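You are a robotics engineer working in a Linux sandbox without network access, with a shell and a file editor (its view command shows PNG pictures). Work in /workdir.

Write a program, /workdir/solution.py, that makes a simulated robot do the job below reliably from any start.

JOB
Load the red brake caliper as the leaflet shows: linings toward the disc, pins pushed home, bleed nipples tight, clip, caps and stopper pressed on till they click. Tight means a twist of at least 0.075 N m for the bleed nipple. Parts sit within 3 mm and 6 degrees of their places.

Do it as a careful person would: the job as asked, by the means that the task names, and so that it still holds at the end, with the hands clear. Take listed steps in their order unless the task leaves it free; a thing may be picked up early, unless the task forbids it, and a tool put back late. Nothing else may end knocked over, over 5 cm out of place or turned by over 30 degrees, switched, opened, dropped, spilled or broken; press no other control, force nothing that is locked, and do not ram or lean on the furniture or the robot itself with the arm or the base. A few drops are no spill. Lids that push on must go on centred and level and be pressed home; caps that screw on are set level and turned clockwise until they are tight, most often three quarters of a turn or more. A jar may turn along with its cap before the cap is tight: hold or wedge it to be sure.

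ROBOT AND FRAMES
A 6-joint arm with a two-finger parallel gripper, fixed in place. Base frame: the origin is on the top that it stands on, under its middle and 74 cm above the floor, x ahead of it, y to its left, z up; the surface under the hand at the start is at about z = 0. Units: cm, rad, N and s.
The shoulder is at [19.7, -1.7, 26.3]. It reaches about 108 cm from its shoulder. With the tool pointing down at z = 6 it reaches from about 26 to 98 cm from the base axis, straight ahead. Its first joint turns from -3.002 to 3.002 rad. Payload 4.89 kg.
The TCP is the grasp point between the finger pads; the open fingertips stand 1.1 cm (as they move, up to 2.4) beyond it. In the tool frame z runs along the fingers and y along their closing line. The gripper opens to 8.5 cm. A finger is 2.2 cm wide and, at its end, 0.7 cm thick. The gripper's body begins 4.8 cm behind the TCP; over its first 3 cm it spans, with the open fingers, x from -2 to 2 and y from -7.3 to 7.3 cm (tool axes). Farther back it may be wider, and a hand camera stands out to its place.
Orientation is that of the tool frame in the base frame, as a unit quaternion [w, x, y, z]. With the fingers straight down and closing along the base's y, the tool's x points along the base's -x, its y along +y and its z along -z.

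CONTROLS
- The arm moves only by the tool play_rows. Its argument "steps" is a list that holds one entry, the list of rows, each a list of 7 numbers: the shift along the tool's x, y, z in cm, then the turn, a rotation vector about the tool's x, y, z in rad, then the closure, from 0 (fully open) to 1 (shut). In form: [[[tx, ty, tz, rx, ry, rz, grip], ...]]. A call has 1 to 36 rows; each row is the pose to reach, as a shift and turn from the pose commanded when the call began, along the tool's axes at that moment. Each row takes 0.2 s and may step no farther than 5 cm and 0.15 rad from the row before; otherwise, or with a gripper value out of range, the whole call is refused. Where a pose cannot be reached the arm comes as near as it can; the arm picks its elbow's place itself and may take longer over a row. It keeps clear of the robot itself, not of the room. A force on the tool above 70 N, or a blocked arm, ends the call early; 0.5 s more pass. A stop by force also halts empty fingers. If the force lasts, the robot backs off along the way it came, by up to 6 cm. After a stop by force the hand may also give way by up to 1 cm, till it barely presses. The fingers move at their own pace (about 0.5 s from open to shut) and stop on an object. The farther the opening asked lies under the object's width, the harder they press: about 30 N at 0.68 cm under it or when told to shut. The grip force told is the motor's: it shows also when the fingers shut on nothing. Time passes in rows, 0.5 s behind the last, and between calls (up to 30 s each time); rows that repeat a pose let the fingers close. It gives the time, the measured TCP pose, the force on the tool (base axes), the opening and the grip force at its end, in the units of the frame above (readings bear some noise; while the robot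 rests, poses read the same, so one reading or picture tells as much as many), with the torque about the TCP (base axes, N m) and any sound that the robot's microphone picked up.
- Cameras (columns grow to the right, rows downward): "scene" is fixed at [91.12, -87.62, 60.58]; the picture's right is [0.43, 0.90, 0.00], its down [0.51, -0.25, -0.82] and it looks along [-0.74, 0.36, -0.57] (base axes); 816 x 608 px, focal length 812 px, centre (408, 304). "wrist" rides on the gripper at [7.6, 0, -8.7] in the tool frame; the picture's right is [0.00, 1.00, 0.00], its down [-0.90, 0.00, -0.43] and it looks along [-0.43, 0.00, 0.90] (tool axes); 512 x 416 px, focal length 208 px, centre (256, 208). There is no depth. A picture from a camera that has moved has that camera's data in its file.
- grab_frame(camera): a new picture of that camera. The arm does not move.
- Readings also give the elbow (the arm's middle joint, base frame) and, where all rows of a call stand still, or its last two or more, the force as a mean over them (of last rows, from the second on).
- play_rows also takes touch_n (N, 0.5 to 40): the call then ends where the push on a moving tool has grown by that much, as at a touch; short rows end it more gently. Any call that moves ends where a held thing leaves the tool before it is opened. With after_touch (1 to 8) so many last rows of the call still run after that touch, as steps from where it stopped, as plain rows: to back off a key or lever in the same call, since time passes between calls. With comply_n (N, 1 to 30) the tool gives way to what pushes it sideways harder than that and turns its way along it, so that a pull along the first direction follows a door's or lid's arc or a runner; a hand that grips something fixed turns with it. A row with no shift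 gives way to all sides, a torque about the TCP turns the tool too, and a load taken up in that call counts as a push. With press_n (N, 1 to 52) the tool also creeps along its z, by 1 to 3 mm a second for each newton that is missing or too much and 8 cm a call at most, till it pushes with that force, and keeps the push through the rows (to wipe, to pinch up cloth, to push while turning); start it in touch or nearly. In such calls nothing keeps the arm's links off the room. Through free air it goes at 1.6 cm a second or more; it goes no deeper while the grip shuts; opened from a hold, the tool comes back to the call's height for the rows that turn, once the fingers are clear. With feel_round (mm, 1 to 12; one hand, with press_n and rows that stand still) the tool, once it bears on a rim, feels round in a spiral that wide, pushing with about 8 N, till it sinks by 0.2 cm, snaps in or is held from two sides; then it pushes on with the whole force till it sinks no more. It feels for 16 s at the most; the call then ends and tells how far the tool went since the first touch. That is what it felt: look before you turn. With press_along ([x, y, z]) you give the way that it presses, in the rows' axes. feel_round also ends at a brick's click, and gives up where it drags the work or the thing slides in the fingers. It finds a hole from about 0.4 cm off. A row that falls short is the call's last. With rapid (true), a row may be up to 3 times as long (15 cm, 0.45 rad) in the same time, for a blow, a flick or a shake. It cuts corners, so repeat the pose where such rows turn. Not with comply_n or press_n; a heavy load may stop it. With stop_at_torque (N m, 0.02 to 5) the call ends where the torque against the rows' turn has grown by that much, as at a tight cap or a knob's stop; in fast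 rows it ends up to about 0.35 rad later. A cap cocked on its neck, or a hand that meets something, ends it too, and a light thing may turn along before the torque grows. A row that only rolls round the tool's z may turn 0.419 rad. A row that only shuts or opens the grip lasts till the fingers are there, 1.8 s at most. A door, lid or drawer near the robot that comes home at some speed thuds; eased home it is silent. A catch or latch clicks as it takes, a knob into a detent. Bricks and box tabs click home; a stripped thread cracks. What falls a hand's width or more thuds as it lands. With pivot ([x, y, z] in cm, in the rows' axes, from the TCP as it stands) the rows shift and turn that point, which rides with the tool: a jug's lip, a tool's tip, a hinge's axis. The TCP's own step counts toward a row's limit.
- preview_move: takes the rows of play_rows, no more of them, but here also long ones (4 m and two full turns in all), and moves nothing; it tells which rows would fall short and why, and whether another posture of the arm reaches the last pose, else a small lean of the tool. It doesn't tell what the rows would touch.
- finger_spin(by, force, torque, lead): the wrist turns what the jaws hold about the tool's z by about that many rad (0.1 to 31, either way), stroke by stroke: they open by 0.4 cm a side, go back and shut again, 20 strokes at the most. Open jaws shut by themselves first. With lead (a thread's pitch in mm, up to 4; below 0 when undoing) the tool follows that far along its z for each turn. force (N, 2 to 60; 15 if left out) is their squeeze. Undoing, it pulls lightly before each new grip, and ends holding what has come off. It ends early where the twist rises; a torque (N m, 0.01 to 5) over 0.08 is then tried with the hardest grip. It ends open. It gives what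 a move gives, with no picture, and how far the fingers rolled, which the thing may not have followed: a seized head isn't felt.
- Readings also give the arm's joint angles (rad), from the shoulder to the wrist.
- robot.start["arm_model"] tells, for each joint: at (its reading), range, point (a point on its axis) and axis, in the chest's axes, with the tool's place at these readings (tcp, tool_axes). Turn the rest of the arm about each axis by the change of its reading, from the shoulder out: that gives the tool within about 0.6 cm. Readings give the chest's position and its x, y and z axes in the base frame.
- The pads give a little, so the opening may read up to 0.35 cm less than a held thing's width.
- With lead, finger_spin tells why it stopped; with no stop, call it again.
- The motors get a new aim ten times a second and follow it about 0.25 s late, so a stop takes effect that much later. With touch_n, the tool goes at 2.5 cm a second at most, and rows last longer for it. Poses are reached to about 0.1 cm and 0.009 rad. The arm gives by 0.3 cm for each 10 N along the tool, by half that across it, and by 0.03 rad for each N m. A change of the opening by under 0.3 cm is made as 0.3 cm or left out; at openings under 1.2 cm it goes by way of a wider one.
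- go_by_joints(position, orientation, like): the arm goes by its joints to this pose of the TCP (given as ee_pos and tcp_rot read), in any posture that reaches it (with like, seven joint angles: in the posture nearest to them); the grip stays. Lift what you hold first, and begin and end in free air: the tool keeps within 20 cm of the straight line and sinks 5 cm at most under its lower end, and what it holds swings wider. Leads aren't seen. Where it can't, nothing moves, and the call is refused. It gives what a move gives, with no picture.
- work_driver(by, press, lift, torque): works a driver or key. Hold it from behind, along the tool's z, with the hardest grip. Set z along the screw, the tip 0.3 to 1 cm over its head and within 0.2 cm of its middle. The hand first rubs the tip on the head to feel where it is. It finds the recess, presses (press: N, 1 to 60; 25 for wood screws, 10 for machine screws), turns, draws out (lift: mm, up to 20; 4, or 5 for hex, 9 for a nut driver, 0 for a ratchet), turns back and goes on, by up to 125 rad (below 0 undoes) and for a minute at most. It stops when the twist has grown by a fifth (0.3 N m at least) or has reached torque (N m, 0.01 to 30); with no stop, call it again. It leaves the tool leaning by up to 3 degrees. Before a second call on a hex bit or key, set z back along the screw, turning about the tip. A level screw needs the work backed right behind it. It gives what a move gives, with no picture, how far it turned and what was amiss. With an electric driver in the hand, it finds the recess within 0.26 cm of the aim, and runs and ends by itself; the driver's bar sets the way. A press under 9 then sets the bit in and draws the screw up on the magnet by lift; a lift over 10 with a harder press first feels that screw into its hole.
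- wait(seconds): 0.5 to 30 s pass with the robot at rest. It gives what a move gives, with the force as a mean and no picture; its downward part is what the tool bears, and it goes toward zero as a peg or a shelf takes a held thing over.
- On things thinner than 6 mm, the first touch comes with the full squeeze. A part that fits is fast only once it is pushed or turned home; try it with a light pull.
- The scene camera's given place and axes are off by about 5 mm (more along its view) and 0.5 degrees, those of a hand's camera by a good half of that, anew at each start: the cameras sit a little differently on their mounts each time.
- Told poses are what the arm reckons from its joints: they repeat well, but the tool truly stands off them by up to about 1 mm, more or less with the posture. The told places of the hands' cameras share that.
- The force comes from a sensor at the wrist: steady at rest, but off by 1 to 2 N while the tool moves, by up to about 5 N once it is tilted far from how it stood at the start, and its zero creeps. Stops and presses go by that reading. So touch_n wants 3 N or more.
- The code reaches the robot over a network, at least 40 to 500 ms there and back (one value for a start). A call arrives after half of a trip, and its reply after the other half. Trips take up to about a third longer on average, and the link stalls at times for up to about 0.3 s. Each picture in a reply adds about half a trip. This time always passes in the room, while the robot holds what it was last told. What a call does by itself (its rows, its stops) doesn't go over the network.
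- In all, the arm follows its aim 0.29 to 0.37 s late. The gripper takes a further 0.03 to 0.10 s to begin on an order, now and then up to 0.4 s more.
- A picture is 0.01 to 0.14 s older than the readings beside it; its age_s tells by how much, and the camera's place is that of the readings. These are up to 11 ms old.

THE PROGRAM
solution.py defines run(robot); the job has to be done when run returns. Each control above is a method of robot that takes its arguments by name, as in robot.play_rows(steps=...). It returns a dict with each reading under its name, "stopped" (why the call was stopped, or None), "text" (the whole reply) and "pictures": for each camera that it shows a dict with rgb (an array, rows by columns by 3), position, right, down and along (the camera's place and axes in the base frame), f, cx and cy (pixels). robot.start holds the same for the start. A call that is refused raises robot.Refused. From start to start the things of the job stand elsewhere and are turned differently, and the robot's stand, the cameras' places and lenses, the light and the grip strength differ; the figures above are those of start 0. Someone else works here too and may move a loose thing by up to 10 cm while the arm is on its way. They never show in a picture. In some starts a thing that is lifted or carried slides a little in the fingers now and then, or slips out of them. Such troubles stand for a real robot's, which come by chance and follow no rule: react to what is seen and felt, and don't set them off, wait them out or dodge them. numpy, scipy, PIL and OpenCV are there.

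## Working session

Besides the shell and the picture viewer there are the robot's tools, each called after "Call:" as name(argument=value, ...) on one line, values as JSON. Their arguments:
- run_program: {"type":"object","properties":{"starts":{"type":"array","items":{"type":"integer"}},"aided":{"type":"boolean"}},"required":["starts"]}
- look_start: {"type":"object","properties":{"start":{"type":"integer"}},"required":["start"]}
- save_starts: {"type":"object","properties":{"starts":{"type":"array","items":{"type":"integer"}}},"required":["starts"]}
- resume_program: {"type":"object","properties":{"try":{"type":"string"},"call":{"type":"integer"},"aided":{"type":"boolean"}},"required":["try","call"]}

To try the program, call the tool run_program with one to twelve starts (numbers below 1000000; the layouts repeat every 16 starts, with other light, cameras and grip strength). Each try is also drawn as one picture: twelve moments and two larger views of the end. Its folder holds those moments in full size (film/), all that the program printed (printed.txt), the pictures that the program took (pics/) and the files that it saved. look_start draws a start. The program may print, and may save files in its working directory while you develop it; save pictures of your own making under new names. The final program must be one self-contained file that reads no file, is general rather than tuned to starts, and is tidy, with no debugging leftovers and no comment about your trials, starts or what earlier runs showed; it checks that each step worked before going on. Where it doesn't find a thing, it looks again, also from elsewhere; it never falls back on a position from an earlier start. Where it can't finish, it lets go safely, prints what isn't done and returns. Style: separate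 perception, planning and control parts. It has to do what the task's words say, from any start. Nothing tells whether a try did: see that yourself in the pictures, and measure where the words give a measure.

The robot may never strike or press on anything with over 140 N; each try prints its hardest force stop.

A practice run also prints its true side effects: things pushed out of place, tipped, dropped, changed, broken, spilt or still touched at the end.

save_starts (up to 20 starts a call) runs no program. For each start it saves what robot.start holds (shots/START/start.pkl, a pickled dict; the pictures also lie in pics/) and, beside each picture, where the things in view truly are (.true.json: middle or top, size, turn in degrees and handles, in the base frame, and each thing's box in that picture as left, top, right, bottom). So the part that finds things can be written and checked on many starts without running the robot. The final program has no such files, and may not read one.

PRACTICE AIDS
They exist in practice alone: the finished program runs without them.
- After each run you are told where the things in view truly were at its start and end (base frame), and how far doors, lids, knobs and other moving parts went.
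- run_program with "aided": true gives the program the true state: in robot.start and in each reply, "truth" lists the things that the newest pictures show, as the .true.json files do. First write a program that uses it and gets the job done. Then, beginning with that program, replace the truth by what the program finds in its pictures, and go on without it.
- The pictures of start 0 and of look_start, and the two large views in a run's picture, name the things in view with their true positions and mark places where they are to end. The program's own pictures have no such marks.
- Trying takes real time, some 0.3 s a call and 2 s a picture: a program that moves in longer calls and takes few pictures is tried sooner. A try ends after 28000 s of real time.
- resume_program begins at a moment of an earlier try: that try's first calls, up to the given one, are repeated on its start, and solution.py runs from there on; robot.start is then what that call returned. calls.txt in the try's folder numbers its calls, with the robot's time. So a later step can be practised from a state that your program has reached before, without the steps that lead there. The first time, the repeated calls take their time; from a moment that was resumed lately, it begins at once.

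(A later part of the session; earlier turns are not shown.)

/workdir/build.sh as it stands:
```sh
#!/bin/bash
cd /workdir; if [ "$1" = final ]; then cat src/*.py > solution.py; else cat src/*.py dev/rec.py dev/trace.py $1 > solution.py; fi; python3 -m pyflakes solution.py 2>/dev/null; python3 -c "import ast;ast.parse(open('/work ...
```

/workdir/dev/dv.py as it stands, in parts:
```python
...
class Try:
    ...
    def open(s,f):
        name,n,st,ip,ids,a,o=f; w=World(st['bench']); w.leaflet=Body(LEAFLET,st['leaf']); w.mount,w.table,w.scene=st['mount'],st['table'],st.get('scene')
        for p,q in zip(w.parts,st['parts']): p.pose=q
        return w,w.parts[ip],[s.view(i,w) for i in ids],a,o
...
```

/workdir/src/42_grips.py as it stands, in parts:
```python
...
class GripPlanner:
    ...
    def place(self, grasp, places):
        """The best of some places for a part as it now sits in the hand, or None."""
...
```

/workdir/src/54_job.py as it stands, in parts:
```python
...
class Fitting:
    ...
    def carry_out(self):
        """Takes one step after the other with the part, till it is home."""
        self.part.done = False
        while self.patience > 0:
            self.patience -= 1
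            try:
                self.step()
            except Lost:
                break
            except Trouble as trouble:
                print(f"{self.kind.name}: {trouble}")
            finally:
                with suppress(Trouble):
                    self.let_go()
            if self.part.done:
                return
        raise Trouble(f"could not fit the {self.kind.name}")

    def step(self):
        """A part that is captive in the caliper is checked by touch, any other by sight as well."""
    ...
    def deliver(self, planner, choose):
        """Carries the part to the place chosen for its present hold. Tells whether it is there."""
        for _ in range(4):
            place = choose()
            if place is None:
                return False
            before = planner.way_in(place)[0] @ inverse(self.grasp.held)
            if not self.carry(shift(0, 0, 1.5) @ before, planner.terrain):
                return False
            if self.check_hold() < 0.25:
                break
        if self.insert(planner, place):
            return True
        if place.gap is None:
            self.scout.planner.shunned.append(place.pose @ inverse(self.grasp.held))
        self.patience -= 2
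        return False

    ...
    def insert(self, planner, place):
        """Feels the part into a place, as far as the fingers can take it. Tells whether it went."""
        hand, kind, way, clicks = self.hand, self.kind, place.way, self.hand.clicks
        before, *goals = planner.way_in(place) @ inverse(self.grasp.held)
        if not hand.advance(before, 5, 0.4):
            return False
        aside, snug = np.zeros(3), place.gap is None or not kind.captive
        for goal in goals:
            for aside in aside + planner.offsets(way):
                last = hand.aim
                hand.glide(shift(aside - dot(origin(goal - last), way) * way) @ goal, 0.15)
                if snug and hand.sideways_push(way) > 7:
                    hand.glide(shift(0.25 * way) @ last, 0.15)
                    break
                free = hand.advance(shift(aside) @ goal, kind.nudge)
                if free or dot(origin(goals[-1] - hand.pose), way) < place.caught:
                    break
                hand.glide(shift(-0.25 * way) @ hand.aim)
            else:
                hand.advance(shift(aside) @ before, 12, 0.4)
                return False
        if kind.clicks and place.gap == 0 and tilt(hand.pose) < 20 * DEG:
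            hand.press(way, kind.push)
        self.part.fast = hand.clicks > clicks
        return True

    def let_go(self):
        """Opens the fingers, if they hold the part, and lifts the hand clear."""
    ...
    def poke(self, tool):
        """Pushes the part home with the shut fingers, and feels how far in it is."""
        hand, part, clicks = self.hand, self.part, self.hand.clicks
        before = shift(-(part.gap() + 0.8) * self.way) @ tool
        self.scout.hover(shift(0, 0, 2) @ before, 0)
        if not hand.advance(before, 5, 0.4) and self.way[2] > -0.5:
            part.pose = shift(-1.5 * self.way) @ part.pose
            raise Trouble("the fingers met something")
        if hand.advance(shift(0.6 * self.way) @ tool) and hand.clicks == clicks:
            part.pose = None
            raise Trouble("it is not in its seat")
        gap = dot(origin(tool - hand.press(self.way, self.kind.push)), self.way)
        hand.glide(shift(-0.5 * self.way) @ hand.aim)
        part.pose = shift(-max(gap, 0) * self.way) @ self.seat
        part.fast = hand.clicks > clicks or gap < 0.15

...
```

```bash
cd /workdir; cp -r src tmp/src_ctx11a; cat > dev/_e.py <<'EOF'
import re
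p='/workdir/src/54_job.py'
s=open(p).read()
def sub(a,b):
    global s
    assert s.count(a)==1,(a,s.count(a))
    s=s.replace(a,b)
sub("""            self.patience -= 1
            try:
                self.step()""","""            self.patience -= 1
            clicks = self.hand.clicks
            try:
                self.step()""")
sub("""                    self.let_go()
            if self.part.done:
                return
""","""                    self.let_go()
            if self.kind.clicks and self.hand.clicks > clicks:
                self.part.fast = True
            if self.part.done:
                return
""")
sub("hand, kind, way, clicks = self.hand, self.kind, place.way, self.hand.clicks","hand, kind, way = self.hand, self.kind, place.way")
sub("""        self.part.fast = hand.clicks > clicks
        return True""","""        return True""")
sub("part.fast = hand.clicks > clicks or gap < 0.15","part.fast = gap < 0.15")
open(p,'w').write(s)
EOF
python3 dev/_e.py; diff tmp/src_ctx11a/54_job.py src/54_job.py; grep -n "fast" src/*.py dev/trace.py | cut -c1-150
```

```text
22a23
>             clicks = self.hand.clicks
31a33,34
>             if self.kind.clicks and self.hand.clicks > clicks:
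>                 self.part.fast = True
173c176
<         hand, kind, way, clicks = self.hand, self.kind, place.way, self.hand.clicks
---
>         hand, kind, way = self.hand, self.kind, place.way
194d196
<         self.part.fast = hand.clicks > clicks
234c236
<         part.fast = hand.clicks > clicks or gap < 0.15
---
>         part.fast = gap < 0.15
src/38_world.py:9:        self.fast = False       # whether it was felt to go home
src/54_job.py:34:                self.part.fast = True
src/54_job.py:42:        if not (self.kind.captive and part.gap() < np.inf and (part.fast or self.pushes < 2)):
src/54_job.py:44:        if part.fast and part.gap() < (0.6 if self.pushes > 1 else 0.3):
src/54_job.py:46:        elif part.gap() == np.inf or self.pushes > 2 and not part.fast:
src/54_job.py:55:        part.fast, self.pushes = False, 0
src/54_job.py:236:        part.fast = gap < 0.15
src/54_job.py:245:            self.part.fast = tight and rolled < 0.5
src/54_job.py:246:            if self.part.fast:
dev/trace.py:51:_wrap(Fitting,'poke',lambda f,o,t:log(' ',_R.n,'poke',_b3(t),f.part.fast,'gap %.2f'%f.part.gap()))
```

```bash
cd /workdir; cat src/38_world.py
```

```text
# ---- What is known -------------------------------------------------------------------

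class Part:
    """A part, its last known pose if it has been seen, its seat and the way into that."""

    def __init__(self, kind):
        self.kind, self.shape = kind, kind.shape
        self.pose = self.seat = self.way = None
        self.fast = False       # whether it was felt to go home
        self.done = False       # whether it was then also found in its seat
        self.misses = []        # the widths of the grips that failed to hold it
        self.letdowns = []      # where it seemed to be but could not be taken

    def gap(self):
        """How far the part stands before its seat; infinite if it is not on its way in."""
        if self.pose is None:
            return np.inf
        offset = origin(self.seat - self.pose)
        gap = dot(offset, self.way)
        turns = inverse(self.seat) @ self.pose @ self.kind.symmetries
        if (length(offset - gap * self.way) > 0.35 or not -0.35 < gap < self.kind.entry - 0.15
                or length(untwist(turns)[:, 3:]).min() > 16 * DEG):
            return np.inf
        return gap


def best_fit(shape, windows, poses, spread):
    """The pose out of many that best explains the pictures, drawn onto them, and its rating."""
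    clues = [Clues(window, shape) for window in windows]
    pose = refine(clues, poses[merit(clues, poses)[0].argmax()], spread)
    support, most = merit(clues, pose[None])
    return pose, support[0] / most[0]


def glide(step):
    """A motion along a line, as a pivot, a shift and a turn."""
    return np.zeros(3), step, np.zeros(3)


def swivel(frame, axis):
    """A motion about an axis through the origin of a frame."""
    return origin(frame), np.zeros(3), axis


def looseness(pose, slack, *motions):
    """The covariance of a pose that is a little loose all round and freer in some motions."""
    spread = np.diag([slack] * 3 + [slack / 3] * 3) ** 2
    for pivot, step, axis in motions:
        motion = np.r_[step + np.cross(axis, origin(pose) - pivot), axis]
        spread += np.outer(motion, motion)
    return spread


def levelled(kind, pose, terrain):
    """The pose close to a given one in which a part lies on a level top, if there is one."""
    for rest in kind.rests:
        turned = pose @ kind.symmetries
        ups = rotate(turned, rest[2, :3])
        nearest = ups[:, 2].argmax()
        level = nudge(turned[nearest], np.r_[0, 0, 0, np.cross(ups[nearest], Z)])
        feet = transform(level, np.r_[kind.shape.corners, kind.shape.skin[:, :3]])
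        floor = feet[:, 2] - terrain.above(feet, terrain.height)
        borne = transform(inverse(level), feet[floor > floor.max() - 0.05])
        if ups[nearest, 2] > np.cos(12 * DEG) and (
                len(borne) == len(feet) or kind.perches and length(borne.mean(0)) < 1.5):
            yield shift(0, 0, floor.max() + rest[2, 3] - level[2, 3]) @ level


class World:
    """What is known of the bench, of the parts and of the cameras."""

    def __init__(self, bench):
        self.mount, self.table, self.overview = np.eye(4), None, None
        self.parts = [Part(kind) for kind in KINDS for _ in kind.seats]
        self.place_bench(bench)

    def place_bench(self, pose):
        """Expects the larger parts in their racks and the leaflet anywhere behind the caliper."""
        self.bench, self.leaflet = Body(BENCH, pose), Body(LEAFLET_ZONE, pose)
        for kind in KINDS:
            for part, seat in zip(self.of(kind), kind.seats):
                part.seat, part.way = pose @ seat, rotate(pose, kind.way)
            for part, store in zip(self.of(kind), kind.stores):
                part.pose = pose @ store

    def of(self, kind):
        return [part for part in self.parts if part.kind is kind]

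    def free_stores(self, part):
        """The racks for a part that no other part stands in."""
        return [store for store in (self.bench.pose @ store for store in part.kind.stores)
                if all(length(origin(store - other.pose)) > 3 for other in self.bodies(part))]

    def bodies(self, without=None):
        parts = [part for part in self.parts if part is not without and part.pose is not None]
        return [self.bench, self.leaflet, Body(STAND, np.eye(4))] + parts

    def terrain(self, without=None):
        return Terrain(self.bench.pose, self.bodies(without))

    def learn_bench(self, views):
        """Fits the bench and the wrist camera, and notes the table's colour. Rates the fit."""
        guesses = self.bench.pose @ shift(np.r_[[0 * X], ring(0 * X, Z, 0.9, 6)])
        pose, self.mount, agreement = max((calibrate(views, guess, self.bodies()[2:])
                                           for guess in guesses), key=lambda fit: fit[2])
        self.place_bench(pose)
        for view in views:
            view.camera = view.told @ self.mount
        self.table = table_colour([view.expect(self.bodies()) for view in views], pose)
        for view in views:
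            view.table = self.table
        return agreement

    def learn_scene(self, view):
        """Fits the scene camera to the known bench."""
        seen_at, rating = spot_bench(view)
        if rating > 0.3 and length(origin(self.bench.pose - seen_at)) < 6:
            view.camera = shift(origin(self.bench.pose - seen_at)) @ view.camera
        for reach in (6, 4, 3, 2, 2):
            seen = Body(BENCH, self.bench.pose)
            polish(seen, [([view.expect(self.bodies())], reach)],
                   np.diag([0.5] * 3 + [0.004] * 3) ** 2)
            view.camera = self.bench.pose @ inverse(seen.pose) @ view.camera
        view.table, self.overview = table_colour([view], self.bench.pose), view

    def fallen(self, part):
        """A part's pose once it has sunk onto what lies under it."""
        terrain = self.terrain(part)
        drop = terrain.above(transform(part.pose, part.shape.feet), terrain.narrowed).min()
        return shift(0, 0, -max(drop, 0)) @ part.pose

    def candidates(self, part, views, count):
        """Poses at which the pictures may show a part, the likeliest first, and their ratings."""
        bodies, terrain, shape = self.bodies(part), self.terrain(part), part.shape
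        fits = [examine(shape, views, bodies, terrain, spot, 0.25 * shape.radius)
                for spot in sightings(shape, views, bodies, terrain, count)]
        return sorted((fit for fit in fits if fit[1] > 0.1), key=lambda fit: -fit[1])

    def fit_in_place(self, part, views, poses, spread):
        """The best of some poses of a part, and a rating; the lowest if it is out of sight."""
        reach = part.shape.radius + np.ptp(origin(poses), axis=0).max() / 2 + 1
        windows = best_views(views, origin(poses).mean(0), reach, self.bodies(part), 4, share=-1)
        return best_fit(part.shape, windows, poses, spread) if windows else (poses[0], -np.inf)

    def has_moved(self, part, view):
        """Whether a picture shows that a part is no longer where it was."""
        pose, rating = self.fit_in_place(part, [view], part.pose[None], looseness(part.pose, 0.12))
        return rating > -np.inf and (rating < 0 or length(origin(pose - part.pose)) > 0.4)

    def berths(self, part, pose):
        """The ways for a part to stand in its seat or in a rack near a pose.

        Each is a set of poses, their covariance, how much doubt is allowed in their favour,
        and how well the part shows there.
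        """
        kind = part.kind
        if length(origin(part.pose - part.seat)) < kind.entry + part.shape.radius:
            gaps = np.arange(-0.1, kind.entry, 0.1)[:, None, None]
            rolls = turn(Z, np.arange(0, 60 if part.shape is NIPPLE else 1, 10) * DEG)
            yield ((shift(-gaps * part.way) @ part.seat @ rolls).reshape(-1, 4, 4),
                   looseness(part.seat, 0.12), 0.2 * kind.clarity * (part.gap() < np.inf),
                   kind.clarity)
        for store in self.free_stores(part):
            runner = rotate(store, Z if part.shape is PIN else X)
            offset = origin(pose - store)
            if length(np.cross(offset, runner)) < 2.5 and length(offset) < 7:
                leans = turn(X, np.array([0, -4, 4] if part.shape is SHIM else [0]) * DEG)
                stands = store @ shift(0, 0, -3.3) @ leans @ shift(0, 0, 3.3)
                slides = shift(np.arange(-3, 3.01, 0.1)[:, None, None] * runner)
                free = looseness(store, 0.015, glide(0.1 * runner))
                yield stands, looseness(store, 0.015), 0.04 + 0.06 / kind.clarity, 1
                yield (slides @ stands).reshape(-1, 4, 4), free, 0.06 / kind.clarity, 1

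    def fit_lying(self, part, views):
        """A part's pose near its last one, and a rating; the usual ways to rest are favoured."""
        def usual(poses, spread, favour, clarity):
            fit, support = self.fit_in_place(part, views, poses, spread)
            return fit, support + favour, clarity

        terrain = self.terrain(part)
        pose, rating = examine(part.shape, views, self.bodies(part), terrain, origin(part.pose),
                               0.25 * part.shape.radius, [part.pose])
        fits = [(pose, rating, 1)]
        for level in levelled(part.kind, pose, terrain) if pose is not None else ():
            free = looseness(level, 0.005, glide(0.2 * X), glide(0.2 * Y), swivel(level, 0.1 * Z))
            fits.append(usual(level[None], free, 0.06, 1))
        fits += [usual(*berth) for berth in self.berths(part, part.pose if pose is None else pose)]
        pose, rating, clarity = max(fits, key=lambda fit: fit[1])
        return pose, rating / clarity

    def fit_held(self, part, views, tool, grasp):
        """The pose of the part in the hand, and a rating.

        It is taken to have slid or swung down under its weight only if that shows clearly.
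        """
        pads, shape = tool @ shift(0, 0, fingertip(grasp.width) - 0.5), part.shape
        windows = [view.window(origin(pads), 2 * shape.radius + 2) for view in views]
        windows = [window.expect(self.bodies(part)) for window in windows if window]
        falls = unit(-np.array([grasp.tool, tool])[:, 2, :3] * (1, 0, 1))
        slides = shift(np.arange(0, 2.5 if shape is PAD else 1.01, 0.1)[:, None, None] * falls)
        levers = np.cross(origin(inverse(pads) @ part.pose), falls)[:, 1] * (shape in (PAD, PIN))
        swings = turn(Y, np.r_[0, np.outer(levers, np.arange(0.004, 0.12, 0.004)).ravel()])
        rolls = turn(Z, np.array([0, 30] if shape is NIPPLE else [0]) * DEG)
        poses = pads @ slides.reshape(-1, 1, 4, 4) @ swings @ inverse(pads) @ part.pose
        poses = poses.reshape(-1, 4, 4)
        support, most = merit([Clues(window, shape) for window in windows],
                              (poses[:, None] @ rolls).reshape(-1, 4, 4))
        ratings = (support / most[0]).reshape(len(poses), -1).max(1)
        corners = transform(poses[[0, ratings.argmax()]], shape.corners)
        pixels = max(length(np.subtract(*view.project(corners)[0])).max() for view in windows)
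        clearly = pixels > 3.6 and ratings.max() > max(ratings[0] + 0.12, 0.25)
        best = ratings.argmax() if clearly else 0
        if grasp.width < 4:
            return poses[best], ratings[best]
        across, closing, along = tool[:3, :3].T
        play = looseness(poses[best], 0.06, glide(0.2 * across), glide(0.2 * along),
                         swivel(pads, 0.06 * closing))
        return best_fit(shape, windows, poses[best][None], play)
```

```bash
cd /workdir; ./build.sh; cd dev; export OMP_NUM_THREADS=1 OPENBLAS_NUM_THREADS=1; timeout 550 python3 replay.py 011_start33 x >/dev/null 2>&1; grep 'HOME\|CRASH\|END' ../tmp/f/log.txt ../tmp/f/log.txt 2>/dev/null | cut -c1-140 | head -12; cat rec.py | head -60
```

```text
../tmp/f/log.txt:HOME pad 64 t=86 gap 0.00
../tmp/f/log.txt:HOME pad 98 t=138 gap 0.00
../tmp/f/log.txt:HOME shim 129 t=200 gap 0.00
../tmp/f/log.txt:HOME shim 159 t=253 gap 0.00
../tmp/f/log.txt:HOME pin 190 t=306 gap 0.00
../tmp/f/log.txt:HOME pin 221 t=356 gap 0.00
../tmp/f/log.txt:HOME clip 251 t=394 gap 0.00
../tmp/f/log.txt:END 595 t=822 cpu 45 rss 273
../tmp/f/log.txt:HOME pad 64 t=86 gap 0.00
../tmp/f/log.txt:HOME pad 98 t=138 gap 0.00
../tmp/f/log.txt:HOME shim 129 t=200 gap 0.00
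../tmp/f/log.txt:HOME shim 159 t=253 gap 0.00

# ---------------- dev only ----------------
import pickle as _pk, builtins as _b, time as _t
np.set_printoptions(precision=2,suppress=True,linewidth=190)
def log(*a):
    with open('log.txt','a') as f: _b.print(*a,file=f)
class Cap(BaseException): pass
class Rec:
    def __init__(s,r):
        s.r=r; s.start=r.start; s.Refused=r.Refused; s.f=open('rec.pkl','wb'); _pk.dump(('start',{},r.start),s.f); s.n=0; s.tag=''; s.last=r.start; s.truth=r.start.get('truth')
    def __getattr__(s,name):
        def call(**kw):
            s.n+=1
            if s.n>1800: raise Cap()
            try: o=getattr(s.r,name)(**kw)
            except s.Refused as e:
                _pk.dump((name,dict(kw,tag=s.tag),str(e)),s.f); s.f.flush(); raise
            _pk.dump((name,dict(kw,tag=s.tag),dict(o)),s.f); s.f.flush()
            if 'clock' in o: s.last=o
            if o.get('truth') is not None: s.truth=o['truth']
            return o
        return call
```

```bash
cd /workdir; cat dev/trace.py | cut -c1-260; cat dev/sm2.py | cut -c1-200
```

```text
_NAMES={'pad':'caliper pad','shim':'pad shim','pin':'pad pin','clip':'spring clip','bleed nipple':'bleed nipple','cap':'dust cap','stopper':'port stopper'}
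_R=None; _W=None; _fits=None; _TB=None
def print(*a):
    import sys,traceback
    if sys.exc_info()[0] and not isinstance(sys.exc_info()[1],Trouble): log('CRASH',traceback.format_exc())
    log('!!',_R.n,*a)
def _b3(p): return origin(inverse(_W.bench.pose)@p)
def _truth(part,pose,far=99):
    c=[t for t in _R.truth or [] if t['name']==_NAMES[part.kind.name]]
    if not c or _TB is None or pose is None: return ''
    d=[origin(inverse(_TB)@shift(t['centre']))-_b3(pose) for t in c]; i=np.argmin(length(np.array(d)))
    return f'truth-est {d[i]} t{c[i].get("tilt",0)}'+' far'*bool(length(d[i])>far)
def _wrap(cls,name,after):
    f=getattr(cls,name)
    def g(self,*a,**k):
        try: o=f(self,*a,**k)
        except Trouble as e:
            if cls is not Hand: log(' ',_R.n,name,'raised',e)
            raise
        after(self,o,*a,**k); return o
    setattr(cls,name,g)
def _state(w): return dict(bench=w.bench.pose,leaf=w.leaflet.pose,mount=w.mount,table=w.table,scene=w.overview and (inverse(w.overview.told)@w.overview.camera,w.overview.table),parts=[p.pose for p in w.parts])
def _fit(name):
    def after(w,o,part,views,*a):
        ids=[v.id for v in (views if isinstance(views,list) else [views])]
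        _pk.dump((name,_R.n,_state(w),w.parts.index(part),ids,[getattr(x,'__dict__',x) for x in a],o),_fits); _fits.flush()
        if name=='candidates': log(' ',_R.n,name,part.kind.name,*['%s %.2f'%(_b3(p).round(1),r) for p,r in o[:4]]); return
        if o[0] is None: log(' ',_R.n,name,None); return
        d=untwist(inverse(part.pose)@o[0]) if part.pose is not None else np.zeros(6)
        (name!='fit_held' or length(d)>1e-4 or 'far' in _truth(part,o[0],.3)) and log(' ',_R.n,name,part.kind.name,_b3(o[0]),'z',(inverse(w.bench.pose)@o[0])[:3,2],'r=%s'%(o[1] and round(float(o[1]),2)),'moved %.2f %.0fdeg'%(length(d[:3]),length(d[3:] if part.
    _wrap(World,name,after)
for _n in('candidates','fit_lying','fit_held'): _fit(_n)
def _viewed(s,v): v.id=_R.n
_wrap(Scout,'view',_viewed)
def _learned(w,o,views):
    global _W,_TB
    _W=w; log('bench',origin(w.bench.pose),'agree %.2f'%o,len(views),'mount',untwist(w.mount))
    pins=[t for t in _R.start.get('truth') or [] if t['name']=='pad pin']
    if pins:
        B=turn(Z,pins[0]['yaw']*DEG); O=np.mean(np.unique([t['centre'] for t in pins],axis=0),0)-B[:3,:3]@[16.81,6.4,0]; O[2]=0; _TB=shift(O)@B
_wrap(World,'learn_bench',_learned)
def _hs(h): return '%s F%s w%.2f'%(_b3(h.pose) if _W else '',(h.force-h.unloaded).round(1),h.opening)
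_wrap(Hand,'advance',lambda h,o,goal,*a:o or log('   ',_R.n,'blocked %.2f before'%length(origin(goal-h.pose)),_hs(h)))
_wrap(Hand,'press',lambda h,o,*a:log('   ',_R.n,'press',_b3(o),'clicks',h.clicks))
_wrap(Hand,'spin',lambda h,o,*a:log('   ',_R.n,'spin',o,_hs(h),h.stopped))
_wrap(Hand,'play',lambda h,o,*a,**k:(h.short and log('   ',_R.n,'SHORT',_hs(h),[v[:150] for k,v in _R.last.items() if k.startswith('out of')]),_R.last.get('heard') and log('   ',_R.n,'heard',_R.last['heard'])))
_wrap(GripPlanner,'grasp',lambda p,g,*a:log(' ',_R.n,'grasp',g and '%s tilt %.0f w%.1f o%.1f'%(_b3(g.tool),tilt(g.tool)/DEG,g.width,g.opening),'stages' if p.stages else ''))
_wrap(GripPlanner,'place',lambda p,o,g,*a:log(' ',_R.n,'place',o and '%s gap %s tilt %.0f'%(_b3(o.pose),o.gap,tilt(o.pose@inverse(g.held))/DEG),'w%.2f'%_R.last['opening']))
_wrap(Fitting,'carry_out',lambda f,o:log('HOME',f.kind.name,_R.n,'t=%.0f'%_R.last['clock'],'gap %.2f'%f.part.gap()))
_wrap(Fitting,'poke',lambda f,o,t:log(' ',_R.n,'poke',_b3(t),f.part.fast,'gap %.2f'%f.part.gap()))
_wrap(Scout,'survey',lambda s,o:log('surveyed',_R.n,'t=%.0f'%_R.last['clock'],'leaflet',untwist(inverse(_W.bench.pose)@_W.leaflet.pose)[[0,1,5]]))
_wrap(Scout,'side_view',_viewed)
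_run=run
def run(robot):
    global _R,_fits
    _R=Rec(robot); _fits=open('fits.pkl','wb')
    try: _run(_R)
    except Cap: log('CRASH cap')
    except Exception:
        import traceback; log('CRASH',traceback.format_exc())
    log('END',_R.n,'t=%.0f'%_R.last['clock'],'cpu %.0f'%_t.process_time(),'rss',__import__('resource').getrusage(0).ru_maxrss//1024)
_wrap(GripPlanner,'drag',lambda p,o,*a:log(' ',_R.n,'DRAG',_b3(o[0]),'tilt %.0f'%(tilt(o[0])/DEG),rotate(inverse(_W.bench.pose),o[1])))
_wrap(Fitting,'graze',lambda f,o,g:log(' ',_R.n,'graze %.2f'%(f.hand.pose[2,3]-g.tool[2,3])))
_wrap(Fitting,'set_down',lambda f,o,p:log(' ',_R.n,'SET_DOWN'))
import sys,glob,re,itertools
for d in sorted(glob.glob(f'/workdir/runs/{sys.argv[1]}_start*'),key=lambda s:int(s.split('start')[1])):
    ev=[]
    for l in open(d+'/log.txt'):
        w=l.split()
        if w[0]=='HOME': ev.append(('%s'%w[-5][:3].upper(),w[-4]))
        elif w[0]=='!!':
            t=' '.join(w[2:]); t='GAVEUP' if 'GAVE' in t else 'STOP' if 'Stopped' in t else t.split(': ',1)[-1]
            for a,b in (('slipped','SLIP'),('no way','noway'),('moved','moved'),('missed','miss'),('met some','met'),('not get','reach'),('stuck','stuck'),('no longer','gone'),('not in its','noseat'),
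                if a in t: t=b
            ev.append((t[:30],w[1]))
        elif w[0] in('CRASH','END'): ev.append((w[0],w[1]))
        elif len(w)>1 and w[1] in('DRAG','SET_DOWN'): ev.append((w[1].lower()[:4],w[0]))
        elif len(w)>2 and w[1]=='place' and 'gap None' in l: ev.append(('stage',w[0]))
    out=[]
    for k,g in itertools.groupby(ev,key=lambda e:e[0]):
        g=list(g); out.append(f'{k}{g[0][1]}'+(f'x{len(g)}' if len(g)>1 and k not in('PAD','SHI','PIN','NIP','CAP') else ''.join(','+e[1] for e in g[1:])))
    print('==',d.split('start')[1],' '.join(out)[:int(sys.argv[2]) if len(sys.argv)>2 else 500])
```

```bash
cd /workdir; ./build.sh final; wc -l solution.py; grep -n "open(\|pickle\|truth\|#" solution.py | grep -v "# ----\|# ====" | cut -c1-150; md5sum solution.py
```

```text
2459 solution.py
36:# Geometry
118:# Models: every thing is a set of convex solids
218:# The bench frame lies under the caliper's middle: x toward the pin board, y toward the leaflet.
277:# Where the leaflet may stand as long as it has not been seen.
280:# What stands beside the bench and is to be left alone: a board, its leaflet, and another table.
285:STAND = Shape([box((-16, 19), (-24, 17), (0, 11), HAND)])       # the robot's, in the base frame
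286:PAGE = unit(np.array([0, 14, 26.5]))                            # the way up the leaflet's page
346:    angles: int = 24            # from how many sides the fingers may come
347:    flaw: float = 0             # how much worse this is than the best way to take the part
348:    bite: float = 0.35          # how far inside a finger's outline a touch holds fully
407:    turns: int                  # how many turns about its z leave it the same
408:    rests: list                 # the poses in which it lies still on a level top
409:    seats: list                 # its places in the bench frame
410:    entry: float                # the gap at which it first meets the caliper
411:    releases: tuple             # the gaps at which the fingers may let go
412:    crown: float                # where on its z it can be pushed home
413:    push: float                 # the force that it may need for that
414:    caught: float = 0.35        # the gap under which it is past any rim
415:    nudge: float = 4            # the force that it may need till then
416:    clicks: bool = False        # whether it can be heard to go home
417:    captive: bool = False       # whether it cannot fall out again once it is caught
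418:    clarity: float = 1          # how well it shows in the caliper
419:    sure: float = 0.3           # the rating from which a fit is taken to be the part
420:    stores: tuple = ()          # where the bench has racks for it
421:    perches: tuple = ()         # where it can lie on a rack with its edges standing out
422:    lead_in: tuple = (0, 0)     # till which gap it keeps how much farther from the disc
423:    way: np.ndarray = field(default_factory=lambda: -Z)     # the way in, in the bench frame
432:            if self.turns == 1 or abs(faces.frame[2, 1]) > 0.5:     # no symmetry turns the hand
522:# Perception
741:# Materials with the mean and the spread of three logarithms taken relative to the table:
742:# brightness, red over green, and green over blue. A mirror shows the bench or the lights, and
743:# a rubber cap is darker inside.
823:        # The rim of the dark base plate is no evidence for the dark clip.
1137:        self.fast = False       # whether it was felt to go home
1138:        self.done = False       # whether it was then also found in its seat
1139:        self.misses = []        # the widths of the grips that failed to hold it
1140:        self.letdowns = []      # where it seemed to be but could not be taken
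1350:# Planning
1424:            (room - (0.05, 0.05, 0.15, 0.05, 0.05, 0.05)).min(-1) * 20,         # the joints' stops
1425:            length(nearest[..., None] * outward[..., :2] - to_mast) - 10.3,     # arm and mast
1426:            length((camera - self.MAST)[..., :2]) - 19,                         # camera and mast
1427:            ahead - 16, radius - 27, (3.35 - bend - 0.3 * pitch) * 20,          # hand and arm
1428:            (0.88 - np.abs(dot(along, across))) * 20], 0)                       # the wrist's lock
1654:    held: np.ndarray            # the part's pose in the tool frame
1668:    toll: float                 # the cost of what is left to do from there
1670:    run_up: float               # from how far before it the part is moved by feel
1671:    caught: float               # how far before it the part may come to a stop
1672:    gap: float | None = None    # None where the part is only laid down for a better grip
1872:# Control
2008:    # Heading and pitch in degrees, and distance, of the views that calibrate the camera.
2205:        self.patience = 24      # how many more steps may be spent on the part
2206:        self.fumbles = 0        # how often in a row it could not be taken
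2207:        self.pushes = 0         # how often it was pushed or turned since it was put in
2360:        if part.shape is SHIM and grasp.width < 1:      # it stands edge-on to the wrist camera
b3285b97614f6129d0a9328ee0e6b087  solution.py
```

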